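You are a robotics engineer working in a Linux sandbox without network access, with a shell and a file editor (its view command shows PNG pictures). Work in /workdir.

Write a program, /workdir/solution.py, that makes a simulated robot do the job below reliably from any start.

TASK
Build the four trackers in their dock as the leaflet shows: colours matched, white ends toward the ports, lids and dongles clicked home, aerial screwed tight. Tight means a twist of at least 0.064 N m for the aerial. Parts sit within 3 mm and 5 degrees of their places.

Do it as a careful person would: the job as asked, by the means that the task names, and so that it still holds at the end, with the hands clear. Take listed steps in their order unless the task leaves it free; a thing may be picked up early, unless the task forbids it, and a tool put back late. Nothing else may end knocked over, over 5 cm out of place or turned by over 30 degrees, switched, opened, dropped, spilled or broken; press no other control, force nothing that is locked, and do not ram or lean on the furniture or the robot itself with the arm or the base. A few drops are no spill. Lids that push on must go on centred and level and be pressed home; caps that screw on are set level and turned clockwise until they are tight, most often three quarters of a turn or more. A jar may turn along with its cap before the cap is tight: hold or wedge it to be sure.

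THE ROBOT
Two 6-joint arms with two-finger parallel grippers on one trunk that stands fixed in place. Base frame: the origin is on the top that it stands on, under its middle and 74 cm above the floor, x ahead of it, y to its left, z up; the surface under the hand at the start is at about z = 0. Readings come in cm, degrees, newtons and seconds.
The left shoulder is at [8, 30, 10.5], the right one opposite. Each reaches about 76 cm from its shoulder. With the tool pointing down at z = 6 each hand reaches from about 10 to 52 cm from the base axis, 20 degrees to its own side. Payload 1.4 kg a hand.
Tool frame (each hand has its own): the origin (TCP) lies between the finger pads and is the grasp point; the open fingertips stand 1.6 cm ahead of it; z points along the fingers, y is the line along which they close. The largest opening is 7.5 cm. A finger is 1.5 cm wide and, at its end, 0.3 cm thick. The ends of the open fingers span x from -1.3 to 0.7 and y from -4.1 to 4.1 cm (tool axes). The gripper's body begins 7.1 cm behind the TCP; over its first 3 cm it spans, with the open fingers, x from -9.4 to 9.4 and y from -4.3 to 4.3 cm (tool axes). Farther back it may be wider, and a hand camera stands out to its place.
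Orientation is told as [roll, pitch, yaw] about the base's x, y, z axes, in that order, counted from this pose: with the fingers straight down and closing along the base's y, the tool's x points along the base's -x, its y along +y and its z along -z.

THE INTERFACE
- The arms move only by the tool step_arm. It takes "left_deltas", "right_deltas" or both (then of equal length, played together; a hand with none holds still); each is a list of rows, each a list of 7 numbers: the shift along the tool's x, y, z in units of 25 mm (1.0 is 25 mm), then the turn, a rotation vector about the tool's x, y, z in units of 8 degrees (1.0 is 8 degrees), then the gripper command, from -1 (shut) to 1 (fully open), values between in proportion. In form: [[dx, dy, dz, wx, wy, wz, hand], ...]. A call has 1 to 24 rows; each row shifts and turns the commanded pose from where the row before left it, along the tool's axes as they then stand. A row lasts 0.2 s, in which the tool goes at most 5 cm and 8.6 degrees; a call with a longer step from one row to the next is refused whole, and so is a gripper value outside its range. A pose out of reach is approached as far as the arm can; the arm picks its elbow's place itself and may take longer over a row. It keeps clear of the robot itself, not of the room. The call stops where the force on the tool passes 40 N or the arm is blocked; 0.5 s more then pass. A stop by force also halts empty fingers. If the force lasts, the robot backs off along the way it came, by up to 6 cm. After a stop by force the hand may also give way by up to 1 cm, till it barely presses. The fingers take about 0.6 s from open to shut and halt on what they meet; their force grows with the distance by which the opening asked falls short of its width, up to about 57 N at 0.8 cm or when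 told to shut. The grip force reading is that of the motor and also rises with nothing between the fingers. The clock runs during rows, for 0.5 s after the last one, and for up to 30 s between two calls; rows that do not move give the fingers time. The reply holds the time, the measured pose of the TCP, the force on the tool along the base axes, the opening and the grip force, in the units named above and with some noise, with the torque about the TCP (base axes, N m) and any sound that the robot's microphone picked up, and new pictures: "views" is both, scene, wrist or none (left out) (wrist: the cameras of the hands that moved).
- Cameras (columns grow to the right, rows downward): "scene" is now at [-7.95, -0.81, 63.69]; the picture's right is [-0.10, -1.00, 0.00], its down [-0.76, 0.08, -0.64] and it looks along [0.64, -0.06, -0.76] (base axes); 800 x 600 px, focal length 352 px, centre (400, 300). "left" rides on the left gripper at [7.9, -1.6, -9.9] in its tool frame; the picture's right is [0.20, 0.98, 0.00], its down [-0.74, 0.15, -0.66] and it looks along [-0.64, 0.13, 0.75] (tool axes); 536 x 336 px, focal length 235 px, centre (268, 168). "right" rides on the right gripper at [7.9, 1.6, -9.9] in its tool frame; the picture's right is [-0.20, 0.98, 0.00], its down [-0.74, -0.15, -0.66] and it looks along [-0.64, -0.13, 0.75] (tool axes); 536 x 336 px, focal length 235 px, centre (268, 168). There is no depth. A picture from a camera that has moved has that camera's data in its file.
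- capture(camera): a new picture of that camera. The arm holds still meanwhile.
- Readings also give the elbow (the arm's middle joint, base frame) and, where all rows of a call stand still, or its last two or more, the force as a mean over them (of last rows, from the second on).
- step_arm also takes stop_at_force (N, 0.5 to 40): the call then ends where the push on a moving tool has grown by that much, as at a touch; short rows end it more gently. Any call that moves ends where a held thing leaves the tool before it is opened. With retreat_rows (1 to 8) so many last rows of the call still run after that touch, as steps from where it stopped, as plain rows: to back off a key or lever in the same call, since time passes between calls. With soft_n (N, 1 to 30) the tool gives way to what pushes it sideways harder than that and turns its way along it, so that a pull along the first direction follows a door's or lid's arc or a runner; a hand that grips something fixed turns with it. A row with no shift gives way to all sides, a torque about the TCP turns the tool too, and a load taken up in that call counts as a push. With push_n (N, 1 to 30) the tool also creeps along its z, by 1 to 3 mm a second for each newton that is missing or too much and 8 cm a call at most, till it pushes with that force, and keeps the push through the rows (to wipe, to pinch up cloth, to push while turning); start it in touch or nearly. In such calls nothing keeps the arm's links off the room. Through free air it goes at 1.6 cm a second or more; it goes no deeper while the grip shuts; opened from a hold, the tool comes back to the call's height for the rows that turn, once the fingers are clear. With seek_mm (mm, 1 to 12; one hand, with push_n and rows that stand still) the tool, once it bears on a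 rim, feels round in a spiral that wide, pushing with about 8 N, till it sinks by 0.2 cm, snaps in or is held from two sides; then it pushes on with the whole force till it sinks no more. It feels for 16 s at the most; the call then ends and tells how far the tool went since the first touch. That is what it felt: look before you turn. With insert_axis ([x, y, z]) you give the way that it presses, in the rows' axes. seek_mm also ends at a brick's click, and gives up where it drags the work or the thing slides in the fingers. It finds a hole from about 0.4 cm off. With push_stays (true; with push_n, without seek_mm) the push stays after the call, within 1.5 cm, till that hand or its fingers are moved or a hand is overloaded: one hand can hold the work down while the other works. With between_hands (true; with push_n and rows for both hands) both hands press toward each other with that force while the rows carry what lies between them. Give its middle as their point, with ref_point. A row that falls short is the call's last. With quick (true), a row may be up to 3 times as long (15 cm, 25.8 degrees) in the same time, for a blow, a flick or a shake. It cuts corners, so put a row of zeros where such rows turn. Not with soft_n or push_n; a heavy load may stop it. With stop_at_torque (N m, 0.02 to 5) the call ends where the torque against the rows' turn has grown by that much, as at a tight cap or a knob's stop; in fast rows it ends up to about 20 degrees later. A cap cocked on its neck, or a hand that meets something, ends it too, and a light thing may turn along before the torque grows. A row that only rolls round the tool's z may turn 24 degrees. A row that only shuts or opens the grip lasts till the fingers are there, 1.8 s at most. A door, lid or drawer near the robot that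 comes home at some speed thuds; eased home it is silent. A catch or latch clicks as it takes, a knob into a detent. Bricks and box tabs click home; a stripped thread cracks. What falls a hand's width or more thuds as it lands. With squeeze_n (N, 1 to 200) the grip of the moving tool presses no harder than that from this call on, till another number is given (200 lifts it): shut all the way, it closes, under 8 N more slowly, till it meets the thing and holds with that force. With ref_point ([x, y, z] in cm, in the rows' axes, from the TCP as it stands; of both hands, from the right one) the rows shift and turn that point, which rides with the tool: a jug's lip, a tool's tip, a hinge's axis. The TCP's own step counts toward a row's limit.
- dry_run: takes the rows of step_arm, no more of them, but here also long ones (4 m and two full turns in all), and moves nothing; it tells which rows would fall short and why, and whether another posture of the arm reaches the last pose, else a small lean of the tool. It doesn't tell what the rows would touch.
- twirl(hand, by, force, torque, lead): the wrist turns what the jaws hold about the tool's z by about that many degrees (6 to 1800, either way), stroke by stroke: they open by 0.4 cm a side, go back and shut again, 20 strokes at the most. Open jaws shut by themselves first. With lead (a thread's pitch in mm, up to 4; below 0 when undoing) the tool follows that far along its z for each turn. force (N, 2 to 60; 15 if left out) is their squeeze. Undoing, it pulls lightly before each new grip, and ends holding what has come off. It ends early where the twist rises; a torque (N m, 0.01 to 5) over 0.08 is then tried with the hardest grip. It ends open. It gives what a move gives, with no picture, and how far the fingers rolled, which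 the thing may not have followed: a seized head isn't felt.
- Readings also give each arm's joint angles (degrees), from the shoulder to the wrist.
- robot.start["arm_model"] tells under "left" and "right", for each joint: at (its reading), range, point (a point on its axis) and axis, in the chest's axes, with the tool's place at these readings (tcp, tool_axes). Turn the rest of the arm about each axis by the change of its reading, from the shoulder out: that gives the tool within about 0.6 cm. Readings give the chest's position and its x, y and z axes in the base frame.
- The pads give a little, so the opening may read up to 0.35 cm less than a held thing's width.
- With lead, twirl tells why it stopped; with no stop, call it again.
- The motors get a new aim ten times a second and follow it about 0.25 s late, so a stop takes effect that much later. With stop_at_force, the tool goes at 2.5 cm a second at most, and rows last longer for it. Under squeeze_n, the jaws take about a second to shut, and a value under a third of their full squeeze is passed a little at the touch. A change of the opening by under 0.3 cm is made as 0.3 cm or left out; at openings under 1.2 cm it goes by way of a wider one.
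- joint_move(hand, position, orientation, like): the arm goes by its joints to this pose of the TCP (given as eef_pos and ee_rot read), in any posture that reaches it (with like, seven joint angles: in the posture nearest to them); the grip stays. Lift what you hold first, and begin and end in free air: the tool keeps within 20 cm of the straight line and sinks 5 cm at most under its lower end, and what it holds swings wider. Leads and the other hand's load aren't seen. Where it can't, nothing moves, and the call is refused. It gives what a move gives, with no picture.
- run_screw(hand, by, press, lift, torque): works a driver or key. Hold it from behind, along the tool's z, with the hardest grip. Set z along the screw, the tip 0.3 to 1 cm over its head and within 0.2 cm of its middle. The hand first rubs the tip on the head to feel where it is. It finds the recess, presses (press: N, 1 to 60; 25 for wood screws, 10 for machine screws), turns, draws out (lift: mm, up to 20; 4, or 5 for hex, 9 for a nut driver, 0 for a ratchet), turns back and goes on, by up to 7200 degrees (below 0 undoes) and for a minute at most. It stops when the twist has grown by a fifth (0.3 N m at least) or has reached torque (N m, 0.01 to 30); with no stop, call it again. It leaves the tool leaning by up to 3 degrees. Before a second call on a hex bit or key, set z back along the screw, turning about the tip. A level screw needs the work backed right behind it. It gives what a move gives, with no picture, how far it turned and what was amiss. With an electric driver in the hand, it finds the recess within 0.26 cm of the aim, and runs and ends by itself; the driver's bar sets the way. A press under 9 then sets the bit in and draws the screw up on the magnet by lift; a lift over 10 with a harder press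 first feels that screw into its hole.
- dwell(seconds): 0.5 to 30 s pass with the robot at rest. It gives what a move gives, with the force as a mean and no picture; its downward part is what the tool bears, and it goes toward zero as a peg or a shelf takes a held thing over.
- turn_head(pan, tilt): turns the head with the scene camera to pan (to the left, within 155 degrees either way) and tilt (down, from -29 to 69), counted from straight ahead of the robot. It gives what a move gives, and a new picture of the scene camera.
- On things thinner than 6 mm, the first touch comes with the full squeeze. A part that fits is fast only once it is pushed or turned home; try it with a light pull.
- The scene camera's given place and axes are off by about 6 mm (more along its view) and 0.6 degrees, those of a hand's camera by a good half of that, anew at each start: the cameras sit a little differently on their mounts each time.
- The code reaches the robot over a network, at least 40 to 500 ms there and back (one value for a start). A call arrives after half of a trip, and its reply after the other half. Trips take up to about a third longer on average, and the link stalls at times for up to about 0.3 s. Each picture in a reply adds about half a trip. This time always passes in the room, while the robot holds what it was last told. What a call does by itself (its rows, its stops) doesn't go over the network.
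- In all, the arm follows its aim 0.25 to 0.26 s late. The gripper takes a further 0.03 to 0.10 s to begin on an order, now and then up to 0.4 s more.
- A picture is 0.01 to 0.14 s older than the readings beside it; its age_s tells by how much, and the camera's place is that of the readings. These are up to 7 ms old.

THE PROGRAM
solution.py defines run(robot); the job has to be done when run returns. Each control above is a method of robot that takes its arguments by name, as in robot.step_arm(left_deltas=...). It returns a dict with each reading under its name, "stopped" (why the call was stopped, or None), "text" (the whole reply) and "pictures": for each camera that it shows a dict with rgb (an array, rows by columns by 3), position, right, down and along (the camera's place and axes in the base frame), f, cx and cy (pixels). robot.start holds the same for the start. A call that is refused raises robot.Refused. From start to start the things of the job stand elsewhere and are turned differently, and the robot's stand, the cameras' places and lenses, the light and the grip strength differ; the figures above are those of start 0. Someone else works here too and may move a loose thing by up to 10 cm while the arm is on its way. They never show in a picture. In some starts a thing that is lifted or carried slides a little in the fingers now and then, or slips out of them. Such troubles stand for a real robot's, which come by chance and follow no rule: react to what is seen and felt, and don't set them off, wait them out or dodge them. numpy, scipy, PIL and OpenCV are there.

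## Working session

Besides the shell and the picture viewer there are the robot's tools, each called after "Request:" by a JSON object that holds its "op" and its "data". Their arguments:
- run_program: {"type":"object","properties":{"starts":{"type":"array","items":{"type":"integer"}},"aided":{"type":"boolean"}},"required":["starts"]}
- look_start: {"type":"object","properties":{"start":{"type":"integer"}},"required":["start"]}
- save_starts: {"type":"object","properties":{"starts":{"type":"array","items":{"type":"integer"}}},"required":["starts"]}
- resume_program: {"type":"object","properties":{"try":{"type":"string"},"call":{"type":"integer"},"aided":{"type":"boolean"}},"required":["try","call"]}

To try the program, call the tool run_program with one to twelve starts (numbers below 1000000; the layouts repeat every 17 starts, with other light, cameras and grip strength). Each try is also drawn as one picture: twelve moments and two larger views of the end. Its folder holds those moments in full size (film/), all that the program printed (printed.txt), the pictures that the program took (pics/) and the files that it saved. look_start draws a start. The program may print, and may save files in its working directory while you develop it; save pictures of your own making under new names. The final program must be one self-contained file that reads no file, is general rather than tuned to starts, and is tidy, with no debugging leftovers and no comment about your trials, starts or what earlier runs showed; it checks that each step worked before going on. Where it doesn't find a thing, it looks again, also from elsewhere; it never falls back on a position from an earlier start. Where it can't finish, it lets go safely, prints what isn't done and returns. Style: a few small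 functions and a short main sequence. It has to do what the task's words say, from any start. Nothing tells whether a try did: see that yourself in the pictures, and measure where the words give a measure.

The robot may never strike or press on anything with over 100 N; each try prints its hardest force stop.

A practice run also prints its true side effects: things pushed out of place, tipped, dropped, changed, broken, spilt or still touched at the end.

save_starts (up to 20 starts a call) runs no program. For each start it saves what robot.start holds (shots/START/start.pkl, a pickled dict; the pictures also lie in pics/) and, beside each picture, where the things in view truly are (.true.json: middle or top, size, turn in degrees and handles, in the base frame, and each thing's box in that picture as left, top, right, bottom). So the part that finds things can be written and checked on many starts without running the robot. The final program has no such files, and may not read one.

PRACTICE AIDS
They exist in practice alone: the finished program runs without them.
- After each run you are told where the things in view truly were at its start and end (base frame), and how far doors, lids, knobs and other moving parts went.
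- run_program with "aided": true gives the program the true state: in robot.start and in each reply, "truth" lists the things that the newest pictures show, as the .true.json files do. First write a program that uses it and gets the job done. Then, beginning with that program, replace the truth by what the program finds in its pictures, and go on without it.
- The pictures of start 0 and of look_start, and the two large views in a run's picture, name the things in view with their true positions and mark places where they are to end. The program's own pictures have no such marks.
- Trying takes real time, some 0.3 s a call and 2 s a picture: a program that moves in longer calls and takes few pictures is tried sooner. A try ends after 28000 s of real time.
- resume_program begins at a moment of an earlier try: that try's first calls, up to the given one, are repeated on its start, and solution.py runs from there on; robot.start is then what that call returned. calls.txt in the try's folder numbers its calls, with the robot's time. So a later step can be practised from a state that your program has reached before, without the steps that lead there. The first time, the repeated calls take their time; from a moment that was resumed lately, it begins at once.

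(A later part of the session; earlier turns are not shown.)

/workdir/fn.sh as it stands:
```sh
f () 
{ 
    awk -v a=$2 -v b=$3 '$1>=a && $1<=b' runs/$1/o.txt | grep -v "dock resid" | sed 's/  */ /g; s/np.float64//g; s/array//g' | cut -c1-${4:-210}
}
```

```bash
cd /workdir && cat src/7_work.py
```

```text
# ---------------------------------------------------------------- Handling a part

FIRM, LIGHT = 45, 3  # squeezes: to carry a part, and to let it turn between the pads


def approach(cell, name, place):
    """Plans a move and brings its hand over the part, till a look from there bears the plan out."""
    for _ in range(8):
        move = plan(cell, cell.find(name), place)
        arm, (spare, high), cell.focus = move.arm, berth(move.thing), move.thing
        cell.park(but=arm)
        cell.notice(arm.travel(arm.over(move.thing.T @ move.grasp.T, high), move.grasp.width + spare, look=True), 28)
        for thing in cell.loose:
            distance, angle = apart(thing.T, move.thing.T)
            if thing.name == name and distance < 1.5 and angle < 15 and thing.quality > SURE:
                if pick_effort(arm, thing, move.grasp, cell.obstacles(arm, but=thing)) < NEVER:
                    cell.focus = thing
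                    return move._replace(thing=thing)
    raise Trouble('it is never where it was seen')


def look_closely(cell, shot, thing):
    """A part as a picture from right over it shows it."""
    height, tilt = (.3, 3) if thing.perched else (.08 + .004 * cell.off_dock(thing), .5)
    seen = recognise(shot, thing.name, thing.T, doubt(.35, .35, height, tilt, tilt, 2), cell.around(thing), margin=1.2)
    hidden = cell.shown(shot, thing) < .4
    if seen.quality < (SURE if hidden else .18) or apart(seen.T, thing.T)[1] > 15:
        if not (thing.perched or hidden):
            raise Trouble('it is not under the hand')
        seen = thing
    if thing.kind in PRINTED and not thing.perched and right_way_up(shot, seen.model, seen.T) < -.04:
        raise Trouble('it lies the other way up')
    return seen.T


def straddle(cell, arm, thing, grasp):
    """Lowers the fingers around a part, at first as widely open as there is room for. Gives the part's pose."""
    blocks, T = cell.obstacles(arm, but=thing), thing.T
    wider = min((1.2, .6, 0), key=lambda wider: pick_effort(arm, thing, grasp, blocks, wider) - wider)
    for again, extra in enumerate((wider, 0, wider / 2)):
        if again:
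            arm.rise(1.6)
        arm.opening = min(grasp.width + berth(thing)[0] + extra, 7.5)
        shot, lag = arm.hover(shift(z=1.6) @ T @ grasp.T)
        T = look_closely(cell, shot, thing)
        if arm.land(T @ grasp.T, lag):
            break
    if (arm.tool() @ TIP - T @ grasp.T @ TIP)[2, 3] > .7:
        raise Trouble('the fingers do not get down to it')
    return T


def drag(cell, move):
    """Presses on a part with the shut fingers and draws it along the table."""
    arm, way = move.arm, (move.goal - move.thing.T)[:3, 3]
    arm.opening = 0
    shot, lag = arm.hover(shift(z=1.6) @ move.thing.T @ move.grasp.T)
    T = look_closely(cell, shot, move.thing)
    arm.land(T @ move.grasp.T, lag)
    stages = [(shift(*k * way) @ T @ move.grasp.T, 3 * unit(k * way) - [0, 0, 4]) for k in np.linspace(0, 1, 5)]
    arm.play(*((arm.solve(tool, force, apply(tool, TIP[:3, 3])), 4) for tool, force in stages), lenient=True)
    move.thing.T, move.thing.perched = shift(*way) @ T, False
    arm.play((arm.reading(), 2))
    arm.rise(5)


def take(cell, move):
    arm, grasp, square = move.arm, move.grasp, move.final if move.aside else move.grasp
    T = straddle(cell, arm, move.thing, grasp)
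    arm.grip(0, squeeze_n=FIRM)
    least = 1.5 * min(move.thing.model.half) if move.aside else grasp.width - .2
    if not least < arm.read('width') < grasp.width + .25:
        raise Trouble('the fingers did not close on it')
    offset = vector(inv(arm.tool()) @ T @ grasp.T) * [1, 0, 1, 0, 1, 0]
    arm.held = Thing(move.thing.name, pose(offset) @ inv(square.T))
    cell.loose.remove(move.thing)
    arm.rise(3.5)


def release(arm, spare, high):
    """Takes the load off the hand, opens it and lifts it clear. Gives the picture from there."""
    arm.play((arm.reading(), 2))
    arm.held = None
    arm.grip(arm.read('width') + .2 + spare)
    return arm.rise(high, look=True)


def set_down(cell, arm, T):
    """Puts the held part on the table."""
    thing, tool = Thing(arm.held.name, T), T @ inv(arm.held.T)
    arm.travel(arm.over(tool, 3.3))
    legs, lag = arm.descent(shift(z=.3) @ tool)
    arm.play(*legs, (arm.solve(tool, [0, 0, -1.5], T[:3, 3]) + lag, 3))
    cell.loose.append(thing)
    cell.focus = thing
    release(arm, *berth(thing))


def refit(cell, arm, shot, dock, guesses, enough=.45):
    """Fits the held part from each guess (pose, covariance, pivot and handicap). Tells how well the best agrees."""
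    model, others = arm.held.model, [(DOCK, dock), *((thing.model, thing.T) for thing in cell.assembly(dock))]
    if arm.held.kind == 'dongle':
        shot = shot.keyed(HUES[arm.held.name[1]])
    fits = [(*fit_model(shot, model, T, spread, others, pivot)[:2], handicap) for T, spread, pivot, handicap in guesses]
    T, agreed, _ = max(fits, key=lambda found: found[1] - found[2], default=(None, 0, 0))
    if agreed > enough:
        arm.held = Thing(arm.held.name, inv(arm.tool()) @ T)
    return agreed


def check_grip(arm):
    if arm.read('width') < .6:
        raise Trouble('it has slipped from the fingers')


def hidden_in_hand(cell, arm):
    return arm.held.kind == 'dongle' and arm.blind(arm.tool(), apply(arm.tool(), TIP[:3, 3]), cell.obstacles(arm))


def sight(cell, arm, shot):
    """Finds the dock in a hand's picture, and how the part lies in the fingers. Gives the dock's pose."""
    check_grip(arm)
    dock = cell.sight_dock(shot, [Thing(arm.held.name, arm.tool() @ arm.held.T)])
    if dock is None:
        raise Trouble('the dock is not where it was')
    T, pads = arm.tool() @ arm.held.T, arm.tool() @ PAD
    if hidden_in_hand(cell, arm):
        return dock
    ray = np.r_[unit(PAD[:3, 3] - arm.mount[:3, 3]), 0, 0, 0]
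    flat = np.eye(6) - .9 * np.outer(ray, ray) * (arm.held.kind in SLIM)
    guesses = (T, flat @ doubt(.1, .03, .1, .7, 1.5, .7) @ flat, pads, 0), (T, doubt(.4, .04, .4, 1, 7, 1), pads, .08)
    agreed = refit(cell, arm, shot, dock, guesses)
    if agreed < .5 and arm.held.kind == 'dongle':
        turns = [about(pads[:3, 3], pose([0, 0, 0, *angle * pads[:3, 1]])) for angle in np.radians(range(-48, 49, 8))]
        guesses = [(R @ T, doubt(.3, .04, .3, 1, 5, 1), pads, 0) for R in turns]
        refit(cell, arm, shot, dock, guesses, max(.55, agreed + .15))
    elif agreed < .35:
        raise Trouble('it is not to be seen in the fingers')
    return dock


def gauge(cell, arm, tilts, likeliest, level):
    """Finds a slim part's tilt in the fingers, by the level in the dock's frame that its foot stands on, if any."""
    shot = arm.play((arm.command, 1), look=True)
    check_grip(arm)
    part, tool, guesses = arm.held, arm.tool(), []
    dock = cell.sight_dock(shot, [Thing(part.name, tool @ part.T)])
    dock = cell.dock if dock is None else dock
    sole = CORNERS[::2] * [*SEATS[part.kind].corner, part.model.half[2] - .07]
    for tilt in tilts:
        T = tool @ about(PAD[:3, 3], turn('y', tilt_of(part.T) - tilt)) @ part.T
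        height, handicap = apply(inv(dock) @ T, sole)[:, 2].min(), .15 * ((tilt - likeliest) / 25) ** 2
        if level is None:
            guesses.append((T, doubt(.3, .04, .3, 1, 7, 1), tool @ PAD, handicap))
        elif abs(height - level) < .9:
            T = shift(z=level - height) @ T
            foot = shift(*apply(T, sole.mean(0))) @ turn('z', yaw_of(tool))
            guesses.append((T, doubt(.35, .04, .03, 1, 7, 1), foot, handicap + abs(height - level) / 8))
    return refit(cell, arm, shot, dock, guesses) > .45


def stand_up(cell, move):
    """Swings a dongle's plug down: it is held lightly and pushed against the side of the dock."""
    arm, end = move.arm, move.final.tilt
    for _ in range(4):
        start, found = tilt_of(arm.held.T), plan_swing(cell, move, arm.held.T)
        if not found:
            break
        wall, poses = found
        out = wall[:3, 1]
        arm.travel(arm.over(shift(*1.5 * out) @ poses[0], 3.5))
        if not arm.land(shift(*.6 * out) @ poses[0]) and arm.tool()[2, 3] > poses[0][2, 3] + .8:
            raise Trouble('it does not get down beside the dock')
        arm.grip(0, squeeze_n=LIGHT)
        arm.play(*((arm.solve(T, -1.3 * out, apply(T, PAD[:3, 3])), 3) for T in poses), lenient=True)
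        for _ in range(10):
            short = (arm.tool() @ PAD - poses[-1] @ PAD)[:3, 3] @ out
            if short < .12:
                break
            arm.play((arm.solve(shift(*-max(.8 * short, .25) * out) @ arm.tool(arm.command)), 2))
        arm.grip(0, squeeze_n=FIRM)
        arm.play((arm.solve(shift(*2 * out + [0, 0, .5]) @ poses[-1]), 4))
        touching = arm.touch_down()
        if not gauge(cell, arm, start + np.linspace(.3, 1.3, 10) * (end - start), end, -DOCK_TOP if touching else None):
            raise Trouble('it is not to be seen in the fingers')
        arm.rise(4)
        tilt = tilt_of(arm.held.T)
        tool = shift(z=SEATS['dongle'].rest) @ cell.dock @ move.goal @ grasp_of(move.thing, move.final.yaw, tilt).T
        leeway = 16 if effort(arm, tool, cell.obstacles(arm), move.grasp.width, 3) < 9 else 7
        if touching and abs(tilt - end) < leeway:
            return
        if touching and abs(tilt - start) < 3:
            break
    raise Trouble('it does not stand up in the fingers')


# ---------------------------------------------------------------- Fitting a part into the dock

def cornered(part, foot, signs, offset, height, tilted):
    """The tool's pose for a held part, off its place and dipped toward one corner of its foot."""
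    corner = np.array(SEATS[part.kind].corner)
    lean = tilted * signs * (corner != 0) * np.minimum(14, 5.4 / np.maximum(abs(corner), .1))
    dip = about([*signs * abs(corner), 0], turn('y', lean[0]) @ turn('x', -lean[1]))
    return foot @ shift(*offset * signs * np.sign(corner), height) @ dip @ shift(z=part.model.half[2]) @ inv(part.T)


def feel_in(cell, arm, place, lag, push, tried):
    """Dips one corner of the held part over the rim, works it into that corner and levels it. Gives its offset then.

    The pushes go along x and y by turns: a slanting one would stick on the first wall that it meets.
    The corner is added to those `tried`; one across from these is preferred.
    """
    part, seat = arm.held, SEATS[arm.held.kind]
    foot, depth = place @ shift(z=seat.rest - part.model.half[2]), seat.rim - seat.rest
    blocks, width, options = cell.obstacles(arm), arm.read('width'), []
    pushes = [(push, 0, 4), (push, 0, 1), (0, 0, 2), (0, push, 4), (0, push, 1), (0, 0, 2)] * 2
    stages = [(-.25, depth - .2, 1, [0, 0, -2.5], 3),
              *((0, depth - .2, 1, [x, y, -2.5], rows) for x, y, rows in pushes),
              (0, depth - .2, 0, [.7, .7, -3], 5), (0, 0, 0, [0, 0, -4], 3)]
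    for signs in grid((-1, 1), (-1, 1)):
        axes = foot[:3, :3] * [*signs * np.copysign(1, seat.corner), 1]
        legs = [(arm.solve(cornered(part, foot, signs, *where), axes @ force, foot[:3, 3]) + lag, rows)
                for *where, force, rows in stages]
        start = cornered(part, foot, signs, -.25, depth + .1, 1)
        room = min(arm.self_clearance(q, width) for q, _ in legs[:7])
        cost = effort(arm, shift(z=-.3) @ start, blocks, width, 1.7) + 20 * max(0, .9 - room)
        cost += cell.whim() / 2 + sum((2 + signs @ before) ** 2 / 2 for before in tried)
        options.append((cost, signs, arm.descent(start, lag)[0] + legs))
    _, signs, legs = min(options, key=lambda option: option[0])
    tried.append(signs)
    arm.play(*legs, lenient=True)
    offset = (inv(place) @ arm.tool() @ part.T)[:3, 3]
    return norm(offset[:2]), offset[2]


def click_home(cell, arm, place):
    """Presses the held part down, a little harder each time, till it is heard to snap in."""
    tool = arm.tool()
    for force in SEATS[arm.held.kind].push + np.arange(0, 13, 4):
        if 'snap' not in cell.sounds:
            arm.play((arm.solve(tool, [0, 0, -force], place[:3, 3]), 5), lenient=True)
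    arm.play((arm.solve(tool), 4))
    return 'snap' in cell.sounds


def insert(cell, arm, goal, click):
    """Brings the held part to its goal in the dock and lets go of it there. Gives the picture from above it."""
    seat, push, tried, cell.sounds = SEATS[arm.held.kind], 3.5, [], ''
    dock = sight(cell, arm, arm.travel(arm.over(cell.dock @ goal @ inv(arm.held.T), seat.rim + 2.5), look=True))
    for tries, along in enumerate((0, 0, .15, -.15, 0)):  # along the line of sight, a picture tells least
        lag = None
        for _ in range(2):
            q = arm.solve(shift(z=seat.rest) @ dock @ goal @ inv(arm.held.T))
            if slack(q) < 0 or arm.clearance(q, cell.obstacles(arm), arm.read('width')) < -.3:
                raise Trouble('it has turned in the fingers')
            shot, lag = arm.hover(shift(z=seat.rim + .7) @ dock @ goal @ inv(arm.held.T), lag)
            dock = sight(cell, arm, shot)
        aside = along * unit(arm.tool()[:3, 0] * [1, 1, 0]) + rng.normal(0, .015 * tries, 3) * [1, 1, 0]
        astray, height = feel_in(cell, arm, shift(*aside) @ dock @ goal, lag, push, tried)
        sunk = astray < (.3 if any(seat.corner) else .24) and height < (seat.rest + seat.rim) / 2 + .04 * tries * click
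        if sunk and (not click or click_home(cell, arm, dock @ goal)):
            return release(arm, seat.spare, berth(arm.held)[1] - 1.5)
        if not sunk and arm.held.kind == 'dongle' and not hidden_in_hand(cell, arm):
            tilt, plug = tilt_of(arm.held.T), apply(inv(dock) @ arm.tool() @ arm.held.T, [0, 0, -2.2])
            if all(abs(plug[:2]) < DOCK.half[:2] - .4):
                gauge(cell, arm, tilt + np.arange(-14, 15, 7), tilt, 0)
        cell.setbacks, push = cell.setbacks + 1, push + (.8 if astray < .35 else -.4)
        arm.play((arm.reading(), 2))
        dock = sight(cell, arm, arm.rise(seat.rim + 1.5, look=True))
    raise Trouble('it does not go in')


def seated(cell, shot, name, goal):
    """Tells if a picture shows a part sitting at its goal in the dock."""
    dock = cell.sight_dock(shot, [Thing(name, cell.dock @ goal)])
    thing = Thing(name, (cell.dock if dock is None else dock) @ goal)
    T, agreed, _ = fit_model(shot, thing.model, thing.T, doubt(.15, .15, .15, 2, 2, 2), cell.around(thing))
    distance, angle = apart(T, thing.T)
    return distance < .4 and angle < 5 if agreed > .5 else 'snap' in cell.sounds


def install(cell, name, place):
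    """Fetches a part and fits it, by way of other places where one grasp cannot do it."""
    for _ in range(10):
        move = approach(cell, name, place)
        if not move.grasp.width:
            drag(cell, move)
            continue
        take(cell, move)
        if move.aside:
            set_down(cell, move.arm, move.goal)
            continue
        if move.grasp.tilt != move.final.tilt:
            stand_up(cell, move)
        home = apart(move.goal, place)[0] < 1
        shot = insert(cell, move.arm, move.goal, click=home and SEATS[name[0]].push > 0)
        cell.focus = Thing(name, cell.dock @ move.goal)
        if not seated(cell, shot, name, move.goal):
            raise Trouble('it does not sit right')
        if home:
            cell.focus = None
            return cell.fitted.append(Thing(name, move.goal))
        cell.loose.append(cell.focus)
    raise Trouble('it does not get to its place')


def make_room(cell, jobs):
    """Slides the dock a little, once at the most, if the next place in it is too near the robot for a hand."""
    slide = not cell.slid and awkwardness(cell, jobs[:1]) > 6 and plan_slide(cell, jobs)
    if not slide:
        return
    (arm, T, way, length), force, aim, gone = slide, 4, 1, 0
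    cell.park(but=arm)
    arm.travel(arm.over(T, 4), 0)
    arm.land(T)
    cell.slid = True
    while gone < length + .7 and force < 28:
        arm.play((arm.solve(shift(*aim * way) @ T, force * way, apply(T, TIP[:3, 3])), 3), lenient=True)
        gone = (arm.tool() @ TIP - T @ TIP)[:3, 3] @ way
        aim, force = (aim, force + 1) if gone < aim - .1 else (aim + .3, force)
    cell.origin = shift(*max(0, gone - .9) * way) @ cell.origin
    cell.variance[:3, :3] += np.diag([.05, .05, 1])
    cell.assume(cell.belief)
    arm.play((arm.solve(shift(*(gone - 1) * way) @ T), 3))
    cell.sight_dock(arm.rise(6, look=True))
    cell.survey()


def twirl(cell):
    """Takes the aerial in a fresh, square grip and turns it on. Gives the robot's reply."""
    aerial, options = Thing(AERIAL, cell.dock @ place_of(*AERIAL)), []
    for arm in cell.arms:
        blocks = cell.obstacles(arm)
        costs = [pick_effort(arm, aerial, grasp_of(aerial, yaw, 0), blocks) for yaw in range(0, 360, 15)]
        options += [(np.roll(costs, -i + 5)[:11].sum() + 9 * costs[i] + cell.whim(), arm, 15 * i) for i in range(24)]
    _, arm, yaw = min(options, key=lambda option: option[0])
    grasp, (spare, high) = grasp_of(aerial, yaw, 0), berth(aerial)
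    cell.park(but=arm)
    cell.sight_dock(arm.travel(arm.over(aerial.T @ grasp.T, high), grasp.width + spare, look=True))
    straddle(cell, arm, Thing(AERIAL, cell.dock @ place_of(*AERIAL)), grasp)
    reply = cell.call('twirl', hand=arm.name, by=600, force=20, torque=.13, lead=.7)
    arm.anchor()
    arm.grip(grasp.width + spare)
    arm.rise(high)
    return reply


def tighten(cell):
    """Screws the aerial down till it stands twice the twist that is asked for in three grips running.

    One would not do: in a crooked grip the twist rises too.
    """
    firm = 0
    for _ in range(12):
        reply = twirl(cell)
        firm = 1 + firm * (reply['fingers rolled'] < 25) if 'rose to the torque' in str(reply['stopped']) else 0
        if firm == 3:
            cell.tight = True
            return
    raise Trouble('the aerial does not come tight')


# ---------------------------------------------------------------- The job

def recover(cell):
    """Frees the hands, puts down what they hold, and parks the arms."""
    for arm in cell.arms:
        if arm.held and arm.read('width') > .6:
            arm.rise(max(2.5, 12 - arm.tool()[2, 3]))
            set_down(cell, arm, parking_spot(cell, arm))
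        elif abs(arm.command - PARK).max() > 4:
            if arm.held:
                cell.focus, arm.held = Thing(arm.held.name, arm.tool() @ arm.held.T), None
            release(arm, 1.2 * (arm.read('width') > .6), max(1, 12 - arm.tool()[2, 3]))
    cell.park()
    for arm in cell.arms:
        arm.anchor()


def parking_spot(cell, arm):
    thing, blocks = Thing(arm.held.name, arm.tool() @ arm.held.T), cell.obstacles(arm)
    for T in (spot @ thing.levelled() for spot in free_spots(cell, thing)):
        if effort(arm, T @ inv(arm.held.T), blocks, arm.read('width') + 1.4, 5) < 15:
            return T
    raise Trouble('there is no room to put it down')


def persist(cell, step, *arguments):
    """Does a step; after a mishap, looks for the part and at the table anew, and tries again."""
    cell.setbacks = 0
    for attempt in range(10):
        try:
            if attempt:
                recover(cell)
                if cell.focus:
                    cell.locate(cell.focus)
                    cell.focus = None
                cell.survey()
            return step(cell, *arguments)
        except Exception as trouble:
            if attempt == 9:
                raise
            print(f'Trying again: {trouble}.')
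            cell.setbacks += 1


def get_ready(cell):
    """Parks the arms, and learns where the things and the hands truly are."""
    for arm in cell.arms:
        arm.play((np.r_[arm.command[0], PARK[1], arm.command[2:]], 2), (PARK, 2))
    persist(cell, Cell.survey)
    for arm in cell.arms:
        persist(cell, Cell.calibrate, arm)
    persist(cell, Cell.survey)
    persist(cell, Cell.take_stock)


def pending(cell):
    """The parts that are still to be fitted, in the leaflet's order."""
    jobs = [AERIAL, *product(('shell', 'battery', 'lid', 'dongle'), BAYS)]
    return [job for job in jobs if all(apart(thing.T, place_of(*job))[0] > .1 for thing in cell.fitted)]


def build(cell):
    """Fits what is pending. Within a step, the bays nearest to an arm's base come first, while there is most room."""
    room = lambda colour: norm(abs(apply(cell.dock, [BAYS.get(colour, 0), PORT_Y, 0])[:2] - [6, 0]) - [0, 30])
    todo = sorted(pending(cell), key=lambda job: (list(SEATS).index(job[0]), room(job[1])))
    jobs = [(job if job in STOCK else (job[0], None), place_of(*job)) for job in todo]
    for i, (name, place) in enumerate(jobs):
        persist(cell, make_room, jobs[i:])
        persist(cell, install, name, place)
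        if name == AERIAL:
            persist(cell, tighten)


def run(robot):
    cell = Cell(robot)
    try:
        get_ready(cell)
        for _ in range(2):
            build(cell)
            persist(cell, Cell.audit)
            if not pending(cell):
                break
    except Exception as trouble:
        print(f'Stopped, because {trouble}.')
        try:
            recover(cell)
        except Exception as trouble:
            print(f'The arms stay where they are, because {trouble}.')
    left = [f'{colour or "the"} {kind}' for kind, colour in pending(cell)]
    left += ['tightening the aerial'] * (not cell.tight)
    print('Not done: ' + ', '.join(left) if left else 'All four trackers are built.')
```

```bash
cd /workdir && . ./fn.sh; f 080_start300 225 330 230
```

```text
 225 726 took w 4.32 of 4.36 42.4
 226 731 sight 0.64 mm [0.1, 0.3, -0.1] deg [0.4, 0.2, 0.1] true-est in dock [-0.3, 1.0, 0.4] tilt 1/1 im71 
 227 734 sight 0.65 mm [0.0, 0.1, 0.2] deg [0.3, 0.2, -0.1] true-est in dock [-0.2, 1.1, 0.3] tilt 1/1 im72 
 228 736 sight 0.67 mm [0.0, 0.1, 0.1] deg [0.1, 0.2, 0.0] true-est in dock [0.3, 0.6, 0.8] tilt 1/0 im73 
 230 747 feel_in False mm [-0.3, -1.3, 3.4] deg [-0.6, 0.2, -0.4] push 3.5 [-1. 1.]
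 232 750 sight 0.56 mm [0.0, -0.0, -0.0] deg [0.0, 0.1, 0.0] true-est in dock [-0.3, 0.5, 0.5] tilt 2/1 im74 
 233 752 sight 0.75 mm [0.1, -0.1, -0.1] deg [-0.1, 0.2, -0.2] true-est in dock [0.2, 0.5, 0.0] tilt 1/0 im75 
 234 755 sight 0.61 mm [-0.0, -0.1, -0.0] deg [0.0, 0.1, 0.0] true-est in dock [0.4, 1.4, 0.3] tilt 1/0 im76 
 236 766 feel_in False mm [1.2, -1.1, 2.5] deg [-0.6, -0.3, 0.1] push 4.3 [-1. 1.]
 238 768 sight 0.83 mm [-0.2, 1.5, 1.3] deg [0.6, 0.1, 0.0] true-est in dock [-0.1, -1.2, -0.6] tilt 3/1 im77 
 239 771 sight 0.68 mm [-0.0, 0.1, 0.0] deg [0.0, 0.1, -0.1] true-est in dock [0.4, -0.8, -0.9] tilt 2/1 im78 
 240 773 sight 0.63 mm [-0.0, -0.1, -0.0] deg [-0.0, 0.1, -0.2] true-est in dock [0.1, -0.8, -0.5] tilt 2/0 im79 
 241 778 > step_arm None ["left hand out of reach, approached as far as the arm can: row 18 (row 18: the arm would meet the robot's body; short by 0.3 cm and 1.0 degrees)"] {'left': [0.2, -0.2, -0.4]}
 241 778 anchor: tool off command mm [-2.6, 8.7, -17.0] deg [-2.0, -0.4, 0.2] lean 8.1
 243 781 > step_arm None ["left hand out of reach, approached as far as the arm can: row 7 (row 7: the arm would meet the robot's body; short by 0.7 cm and 2.0 degrees)"] {'left': [-0.5, 1.8, 15.2]}
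 243 781 anchor: tool off command mm [-6.4, 8.1, -17.2] deg [-5.6, 1.6, 1.1] lean 8.4
 244 782 feel_in True mm [-0.0, -0.7, 1.3] deg [1.9, -4.0, -0.4] push 5.1 [-1. -1.]
 245 783 > step_arm None ["left hand out of reach, approached as far as the arm can: row 2 (row 2: the arm would meet the robot's body; short by 0.6 cm and 1.0 degrees)"] {'left': [-0.4, 1.3, 4.3]}
 245 783 anchor: tool off command mm [-10.0, 24.0, -20.8] deg [-6.5, -1.5, 0.8] lean 8.4
 247 784 > step_arm None ["left hand out of reach, approached as far as the arm can: row 1 (row 1: the arm would meet the robot's body; short by 0.4 cm and 1.0 degrees)"] {'left': [-0.1, -0.5, 3.0]}
 247 784 anchor: tool off command mm [-12.5, 28.5, -26.0] deg [-8.1, -1.9, 1.0] lean 8.6
 249 786 > step_arm None ["left hand out of reach, approached as far as the arm can: row 1 (row 1: the arm would meet the robot's body; short by 0.5 cm and 1.0 degrees)"] {'left': [0.6, -0.4, 3.5]}
 249 786 anchor: tool off command mm [-14.7, 32.1, -30.2] deg [-9.2, -2.2, 1.3] lean 8.5
 251 787 > step_arm None ["left hand out of reach, approached as far as the arm can: row 1 (row 1: the arm would meet the robot's body; short by 0.5 cm and 1.0 degrees)"] {'left': [0.7, 0.9, 3.3]}
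 251 787 anchor: tool off command mm [-16.8, 35.7, -34.4] deg [-10.5, -2.4, 1.6] lean 8.5
 253 790 click False 8 mm [-0.1, 0.1, 2.2] deg [2.2, -4.1, -0.4]
 255 792 sight 0.63 mm [0.0, -0.0, -0.0] deg [-0.0, 0.1, -0.2] true-est in dock [-0.1, -0.7, -0.4] tilt 4/4 im80 
 256 795 sight 0.71 mm [-0.1, 0.1, 0.1] deg [0.0, 0.0, 0.3] true-est in dock [0.6, -0.5, -0.3] tilt 1/0 im81 
 257 797 sight 0.66 mm [0.0, -0.0, 0.1] deg [0.2, -0.0, -0.1] true-est in dock [0.9, -0.6, -0.4] tilt 2/0 im82 
 259 808 feel_in False mm [1.1, -0.1, 4.2] deg [-0.5, -0.0, -0.1] push 5.9 [-1. 1.]
 261 810 sight 0.77 mm [0.0, -0.0, -0.0] deg [0.0, 0.0, -0.1] true-est in dock [0.5, -0.5, -0.3] tilt 2/1 im83 
 262 813 sight 0.71 mm [0.0, -0.0, 0.0] deg [0.1, -0.0, 0.0] true-est in dock [0.6, -0.2, -1.0] tilt 2/1 im84 
 263 815 sight 0.51 mm [0.0, 0.0, -0.0] deg [-0.1, 0.0, -0.0] true-est in dock [0.6, -0.3, -0.7] tilt 2/0 im85 
 264 818 > step_arm None ["left hand out of reach, approached as far as the arm can: row 7 (row 7: the arm would meet the robot's body; short by 0.3 cm and 0.0 degrees)"] {'left': [0.5, -0.7, 0.3]}
 264 818 anchor: tool off command mm [-2.6, 4.6, -18.8] deg [-1.8, -0.3, 0.1] lean 11.9
 266 821 > step_arm None ["left hand out of reach, approached as far as the arm can: row 7 (row 7: the arm would meet the robot's body; short by 0.6 cm and 1.0 degrees)"] {'left': [-2.4, -1.0, 11.9]}
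 266 821 anchor: tool off command mm [-2.5, 5.5, -12.3] deg [-4.7, -2.2, 0.1] lean 11.7
 267 822 feel_in True mm [-1.0, 1.0, 0.9] deg [-1.9, -3.1, 0.7] push 6.7 [-1. 1.]
 268 822 > step_arm None ["left hand out of reach, approached as far as the arm can: row 1 (row 1: the arm would meet the robot's body; short by 0.6 cm and 1.0 degrees)"] {'left': [0.0, -0.4, 2.7]}
 268 822 anchor: tool off command mm [-15.9, 26.2, -21.5] deg [-7.4, -3.3, 1.4] lean 12.1
 270 824 > step_arm None ["left hand out of reach, approached as far as the arm can: row 1 (row 1: the arm would meet the robot's body; short by 0.9 cm and 2.0 degrees)"] {'left': [0.0, -0.6, 1.5]}
 270 824 anchor: tool off command mm [-19.0, 30.6, -25.8] deg [-8.7, -3.9, 1.8] lean 12.2
 272 826 > step_arm None ["left hand out of reach, approached as far as the arm can: row 1 (row 1: the arm would meet the robot's body; short by 1.0 cm and 2.0 degrees)"] {'left': [0.0, 0.2, 1.7]}
 272 826 anchor: tool off command mm [-21.8, 34.8, -30.1] deg [-10.0, -4.5, 2.0] lean 12.2
 274 827 > step_arm None ["left hand out of reach, approached as far as the arm can: row 1 (row 1: the arm would meet the robot's body; short by 1.1 cm and 3.0 degrees)"] {'left': [0.0, -0.4, 0.9]}
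 274 827 anchor: tool off command mm [-24.5, 38.8, -34.6] deg [-11.3, -5.1, 2.3] lean 12.2
 276 829 click False 8 mm [-0.3, 0.8, 1.8] deg [-2.1, -3.5, 0.4]
 278 832 sight 0.61 mm [0.0, -0.4, -0.4] deg [1.5, 0.1, 0.2] true-est in dock [0.6, 0.2, 0.3] tilt 4/3 im86 
 278 832 !! install it does not go in
 278 832 PRINT Trying again: it does not go in.
 278 832 recover
 279 834 set down [27. 0. 0.7]
 285 848 anchor: tool off command mm [2.2, -0.6, 2.7] deg [0.1, 0.7, 0.4] lean 66.6
 286 848 anchor: tool off command mm [0.9, 1.2, 0.7] deg [0.1, -0.1, 0.1] lean 60.5
 292 868 dock not seen im87
 292 868 FALLEN 10.9s ('lid', None) merit 1.31 table [26.98 0.14 0.7 ] up [0. 0. 1.] from [-0. 0.] true-est [-1.8, 2.6, -0.1] yaw -59/119 tilt 0 im88 im89 im90
 298 894 survey 9 dock mm [4.2, -3.1, 0.0] deg [0.0, 0.0, -0.8] lid:0.95 lid:0.95 ydon:0.93 gdon:0.92 bdon:0.89 lid:0.98 lid:0.97 rdon:0.97 rac:0.81
 298 894 === install ('lid', None) -10.5 real 595s
 298 894 plan 1.3s left ('lid', None) [27.3 0.1 0.6] q0.95 yaw 270 tilt -8 -8 cost 3.3 [-10.5 -2.2] 
 299 911 notice im91 gone [] new []
 300 913 straddle q0.98 mm [0.3, -1.0, 0.5] deg [0.0, 0.1, 0.1] im92
 301 915 land True 0 open 6.8 mm [-0.5, 0.2, -0.7] deg [0.2, 0.1, -0.1] z/cmd 0.7/-4.2/-1N
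 301 915 straddle moved mm [0.3, -1.0, 0.5] deg [0.0, 0.1, 0.1] true-est [-2.0, 3.2, -1.1] yaw -59/120 tilt 0 landed mm [-0.5, 0.2, -0.7] deg [0.2, 0.1, -0.1]
 303 918 took w 4.32 of 4.36 41.8
 304 923 sight 0.73 mm [0.0, 0.1, -0.1] deg [0.1, 0.2, -0.1] true-est in dock [-0.3, -0.1, 0.7] tilt 0/0 im93 
 305 925 sight 0.65 mm [0.0, -0.2, -0.1] deg [0.1, -0.0, -0.0] true-est in dock [0.7, 0.4, 1.1] tilt 0/0 im94 
 306 928 sight 0.72 mm [-0.0, 0.2, 0.2] deg [0.1, -0.0, 0.0] true-est in dock [0.8, 0.1, -0.0] tilt 1/0 im95 
 308 939 feel_in True mm [0.4, -1.1, 0.6] deg [-0.4, -0.0, -0.3] push 3.5 [-1. 1.]
 309 940 > step_arm None ["left hand out of reach, approached as far as the arm can: row 5 (row 5: the arm would meet the robot's body; short by 0.4 cm and 1.0 degrees)"] {'left': [0.8, -0.2, 9.3]}
 309 940 anchor: tool off command mm [-7.0, 13.9, -19.0] deg [-4.3, -1.3, 0.6] lean 8.7
 311 943 > step_arm None ["left hand out of reach, approached as far as the arm can: row 4 (row 4: the arm would meet the robot's body; short by 0.6 cm and 1.0 degrees)"] {'left': [-0.2, 0.6, 11.4]}
 311 943 anchor: tool off command mm [-8.4, 16.1, -22.2] deg [-4.9, -1.4, 0.7] lean 8.6
 313 945 > step_arm None ["left hand out of reach, approached as far as the arm can: row 3 (row 3: the arm would meet the robot's body; short by 0.4 cm and 1.0 degrees)"] {'left': [0.4, 0.1, 12.5]}
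 313 945 anchor: tool off command mm [-9.4, 18.5, -25.8] deg [-5.8, -1.6, 0.6] lean 8.5
 315 947 > step_arm None ["left hand out of reach, approached as far as the arm can: row 3 (row 3: the arm would meet the robot's body; short by 0.6 cm and 1.0 degrees)"] {'left': [0.5, 0.1, 13.4]}
 315 947 anchor: tool off command mm [-10.7, 21.1, -29.2] deg [-6.3, -1.7, 0.7] lean 8.4
 317 949 click False 8 mm [0.5, -0.5, 0.6] deg [-0.4, 0.1, -0.5]
 319 951 sight 0.71 mm [0.0, -0.0, -0.0] deg [0.0, 0.0, -0.0] true-est in dock [0.1, 0.2, 0.1] tilt 1/1 im96 
 320 954 sight 0.69 mm [-0.0, 0.1, 0.0] deg [-0.1, 0.0, 0.0] true-est in dock [0.4, -0.0, 0.0] tilt 1/0 im97 
 321 956 sight 0.67 mm [-0.0, 0.1, -0.0] deg [-0.2, 0.0, -0.0] true-est in dock [0.8, 0.4, 0.9] tilt 0/0 im98 
 322 961 > step_arm None ["left hand out of reach, approached as far as the arm can: row 20 (row 20: the arm would meet the robot's body; short by 0.5 cm and 1.0 degrees)"] {'left': [0.7, -1.2, 0.4]}
 322 961 anchor: tool off command mm [1.4, 2.7, -2.2] deg [-0.6, 0.5, 0.0] lean 6.3
 324 964 > step_arm None ["left hand out of reach, approached as far as the arm can: row 9 (row 9: the arm would meet the robot's body; short by 0.4 cm and 1.0 degrees)"] {'left': [-0.1, -1.9, 1.4]}
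 324 964 anchor: tool off command mm [-0.3, 2.6, -5.5] deg [-3.7, 2.5, 0.3] lean 6.3
 325 965 feel_in True mm [0.2, 0.6, 0.9] deg [2.1, -2.6, -0.1] push 4.3 [-1. -1.]
 326 966 > step_arm None ["left hand out of reach, approached as far as the arm can: row 3 (row 3: the arm would meet the robot's body; short by 0.6 cm and 1.0 degrees)"] {'left': [0.2, 0.5, 5.5]}
 326 966 anchor: tool off command mm [-6.6, 17.9, -20.1] deg [-5.3, -0.8, 0.6] lean 6.4
 328 968 > step_arm None ["left hand out of reach, approached as far as the arm can: row 2 (row 2: the arm would meet the robot's body; short by 0.3 cm and 1.0 degrees)"] {'left': [1.0, 0.3, 10.0]}
 328 968 anchor: tool off command mm [-8.2, 20.9, -23.8] deg [-6.2, -1.1, 0.7] lean 6.4
 330 970 > step_arm None ["left hand out of reach, approached as far as the arm can: row 2 (row 2: the arm would meet the robot's body; short by 0.5 cm and 1.0 degrees)"] {'left': [1.4, -0.5, 5.0]}
 330 970 anchor: tool off command mm [-9.4, 23.8, -27.8] deg [-7.3, -1.3, 0.8] lean 6.5
```

```bash
cd /workdir && . ./fn.sh; f 080_start300 331 470 170 | grep -v "sight \|anchor:" | cut -c1-190; f 080_start300 205 225 200
```

```text
 332 972 > step_arm None ["left hand out of reach, approached as far as the arm can: row 2 (row 2: the arm would meet the robot's body; short by 0.7 cm and 1.0 degrees)"]
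 334 974 click False 8 mm [-0.2, 0.6, 0.9] deg [2.0, -2.6, -0.2]
 340 992 feel_in False mm [0.1, -1.8, 4.5] deg [-0.7, -0.2, -0.0] push 5.1 [-1. 1.]
 346 1011 feel_in True mm [-1.3, 0.9, 1.1] deg [0.1, 0.1, -0.1] push 5.9 [-1. 1.]
 351 1019 click False 4 mm [11.5, -6.7, 23.9] deg [-1.4, -3.6, 0.1]
 355 1025 !! install the left hand is not where it was sent
 355 1025 PRINT Trying again: the left hand is not where it was sent.
 355 1025 recover
 356 1026 set down [27. 0. 0.7]
 368 1059 FALLEN 13.7s ('lid', None) merit 1.28 table [27.17 -0.05 0.7 ] up [0. 0. 1.] from [ 0. -0.] true-est [-2.7, 4.5, -0.1] yaw -29/150 tilt 0 im106 im107 im108
 374 1083 survey 9 dock mm [4.2, -3.1, 0.0] deg [0.0, 0.0, -0.8] lid:0.93 ydon:0.93 gdon:0.89 bdon:0.86 lid:0.98 lid:0.98 lid:0.97 rdon:0.97 rac:0.82
 374 1083 === install ('lid', None) -10.5 real 723s
 374 1083 plan 1.5s left ('lid', None) [27.5 0.2 0.5] q0.93 yaw 450 tilt -8 -8 cost 3.8 [-10.5 -2.2] 
 375 1098 notice im109 gone [] new []
 376 1101 straddle q0.86 mm [-0.1, -0.8, 0.3] deg [-0.2, 0.1, 0.2] im110
 377 1103 land True 0 open 6.8 mm [-1.0, -0.5, -0.9] deg [0.0, -0.0, 0.1] z/cmd 1.1/-4.3/2N
 377 1103 straddle moved mm [-0.1, -0.8, 0.3] deg [-0.2, 0.1, 0.2] true-est [-0.9, 3.4, -0.8] yaw -29/150 tilt 0 landed mm [-1.0, -0.5, -0.9] deg [0.0, -0.0, 0.1]
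 379 1106 took w 4.32 of 4.36 43.4
 383 1119 > step_arm None ["left hand out of reach, approached as far as the arm can: row 20 (row 20: the arm would meet the robot's body; short by 0.5 cm and 1.0 degrees
 385 1123 > step_arm None ["left hand out of reach, approached as far as the arm can: row 10 (row 10: the arm would meet the robot's body; short by 0.4 cm and 1.0 degrees
 386 1123 feel_in True mm [0.6, -0.9, 1.2] deg [-2.1, 2.6, -0.3] push 3.5 [1. 1.]
 387 1125 > step_arm None ["left hand out of reach, approached as far as the arm can: row 3 (row 3: the arm would meet the robot's body; short by 0.6 cm and 1.0 degrees)"
 389 1126 > step_arm None ["left hand out of reach, approached as far as the arm can: row 2 (row 2: the arm would meet the robot's body; short by 0.3 cm and 1.0 degrees)"
 391 1128 > step_arm None ["left hand out of reach, approached as far as the arm can: row 2 (row 2: the arm would meet the robot's body; short by 0.6 cm and 1.0 degrees)"
 393 1130 > step_arm None ["left hand out of reach, approached as far as the arm can: row 2 (row 2: the arm would meet the robot's body; short by 0.7 cm and 1.0 degrees)"
 395 1132 click False 8 mm [0.9, -0.7, 1.0] deg [-1.9, 2.5, -0.4]
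 401 1151 feel_in True mm [0.3, 0.3, 1.0] deg [0.3, -0.2, -0.2] push 4.3 [ 1. -1.]
 402 1152 > step_arm None ["left hand out of reach, approached as far as the arm can: row 5 (row 5: the arm would meet the robot's body; short by 0.3 cm and 1.0 degrees)"
 404 1154 > step_arm None ["left hand out of reach, approached as far as the arm can: row 4 (row 4: the arm would meet the robot's body; short by 0.6 cm and 1.0 degrees)"
 406 1156 > step_arm None ["left hand out of reach, approached as far as the arm can: row 3 (row 3: the arm would meet the robot's body; short by 0.4 cm and 1.0 degrees)"
 408 1158 > step_arm None ["left hand out of reach, approached as far as the arm can: row 3 (row 3: the arm would meet the robot's body; short by 0.7 cm and 1.0 degrees)"
 410 1160 click False 8 mm [-0.1, 0.4, 1.1] deg [0.2, -0.5, -0.4]
 416 1179 feel_in False mm [0.2, 0.9, 3.0] deg [0.4, -0.0, -0.2] push 5.1 [ 1. -1.]
 422 1198 feel_in False mm [-1.1, 1.6, 2.5] deg [0.4, 0.4, -0.2] push 5.9 [ 1. -1.]
 427 1205 click False 4 mm [-10.2, 7.5, 23.6] deg [1.6, 3.1, -0.2]
 431 1211 !! install the left hand is not where it was sent
 431 1211 PRINT Trying again: the left hand is not where it was sent.
 431 1211 recover
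 432 1212 set down [29.5 0. 0.7]
 444 1243 dock not seen im124
 444 1243 FALLEN 8.4s ('lid', None) merit 1.15 table [29.48 -0.06 0.7 ] up [0. 0. 1.] from [-0. -0.] true-est [-0.8, 4.6, -0.1] yaw -29/150 tilt 0 im125 im126 im127
 450 1266 survey 9 dock mm [4.3, -3.1, 0.0] deg [0.0, 0.0, -0.8] lid:0.94 lid:0.94 ydon:0.91 gdon:0.90 bdon:0.87 lid:0.99 lid:0.98 rdon:0.97 rac:0.80
 450 1266 === install ('lid', None) -10.5 real 845s
 450 1266 plan 1.2s left ('lid', None) [29.9 0.1 0.5] q0.94 yaw 270 tilt 0 0 cost 2.6 [-10.5 -2.2] 
 451 1281 notice im128 gone [] new []
 452 1284 straddle q0.92 mm [-0.7, -1.3, 0.6] deg [0.1, 0.1, 0.1] im129
 454 1287 land True 1 open 6.8 mm [-0.1, 0.8, 0.6] deg [0.1, 0.1, 0.0] z/cmd 1.2/-4.3/0N -0.6/-5.3/0N
 454 1287 straddle moved mm [-0.7, -1.3, 0.6] deg [0.1, 0.1, 0.1] true-est [-1.0, 3.7, -0.4] yaw -29/150 tilt 0 landed mm [-0.1, 0.8, 0.6] deg [0.1, 0.1, 0.0]
 456 1289 took w 4.32 of 4.36 41.6
 461 1311 feel_in True mm [0.3, -0.7, -0.2] deg [-0.5, 0.3, -0.3] push 3.5 [1. 1.]
 462 1313 > step_arm None ['heard: snap'] {'left': [-0.6, -1.6, 18.1]}
 463 1314 click True 1 mm [0.5, 0.9, -0.9] deg [-0.4, 0.4, -0.2]
 466 1317 INSPECT ('lid', None) ok agreed 0.77 mm [0.5, 0.6, -0.7] deg [1.3, -0.4, 0.3] TRUE off [0.4, 0.8, -1.0] yaw -180 tilt 0 im133
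 466 1317 === install ('lid', None) -3.5 real 870s
 466 1317 plan 0.7s left ('lid', None) [40.6 -9.6 0.7] q0.94 yaw 450 tilt 16 16 cost 3.3 [-3.5 -2.2] 
 467 1322 notice im134 gone [] new []
 468 1325 straddle q0.54 mm [1.5, -1.9, 0.1] deg [0.0, 0.0, -0.4] im135
 469 1327 land True 0 open 6.8 mm [0.1, 0.3, -0.0] deg [0.1, -0.0, -0.1] z/cmd 0.1/-2.2/2N
 469 1327 straddle moved mm [1.5, -1.9, 0.1] deg [0.0, 0.0, -0.4] true-est [0.5, 6.5, -0.1] yaw -72/107 tilt 0 landed mm [0.1, 0.3, -0.0] deg [0.1, -0.0, -0.1]
 205 686 land True 0 open 6.4 mm [0.3, 0.7, -0.0] deg [0.2, 0.0, -0.2] z/cmd 0.0/-2.6/0N
 205 686 straddle moved mm [-0.2, -0.2, -0.2] deg [0.0, 0.0, 0.6] true-est [-5.4, 0.1, 1.7] yaw -33/-34 tilt 0 landed mm [0.3, 0.7, -0.0] deg [0.2, 0.0, -0.2]
 207 689 took w 3.89 of 3.96 42.4
 208 692 sight 1.00 mm [0.2, 0.1, 0.7] deg [0.1, -0.0, -0.1] true-est in dock [-0.0, -0.2, 0.8] tilt 1/0 im65 
 209 695 sight 0.92 mm [-0.1, 0.0, 0.2] deg [0.1, 0.1, 0.0] true-est in dock [-0.5, -0.4, 0.8] tilt 1/0 im66 
 210 697 sight 0.84 mm [-0.1, 0.0, 0.1] deg [0.1, 0.0, 0.0] true-est in dock [0.8, -0.9, 0.6] tilt 1/0 im67 
 212 708 feel_in True mm [-0.9, -0.3, 1.4] deg [-0.1, -0.0, 0.2] push 3.5 [-1. -1.]
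 215 711 INSPECT ('battery', None) ok agreed 1.00 mm [-0.6, -0.1, -0.4] deg [0.1, -0.2, 0.0] TRUE off [-0.5, 0.0, -0.9] yaw 0 tilt 0 im68
 215 711 === install ('lid', None) -10.5 real 454s
 215 711 plan 2.0s left ('lid', None) [45.2 6.6 0.5] q0.90 yaw 270 tilt -8 -8 cost 1.7 [-10.5 -2.2] 
 216 715 notice im69 gone [] new []
 217 717 straddle q0.93 mm [0.8, -1.7, 0.8] deg [-0.0, 0.1, -0.0] im70
 223 724 land True 5 open 6.8 mm [1.3, 0.7, 0.5] deg [-0.3, 0.2, 0.4] z/cmd 1.7/1.6/-0N 1.4/0.3/0N -1.4/-0.8/0N -1.4/0.3/-1N -1.4/1.4/-0N -0.6/2.4/-0N
 223 724 straddle moved mm [0.8, -1.7, 0.8] deg [-0.0, 0.1, -0.0] true-est [-2.1, 4.1, -1.0] yaw 140/140 tilt 0 landed mm [1.3, 0.7, 0.5] deg [-0.3, 0.2, 0.4]
 225 726 took w 4.32 of 4.36 42.4
```

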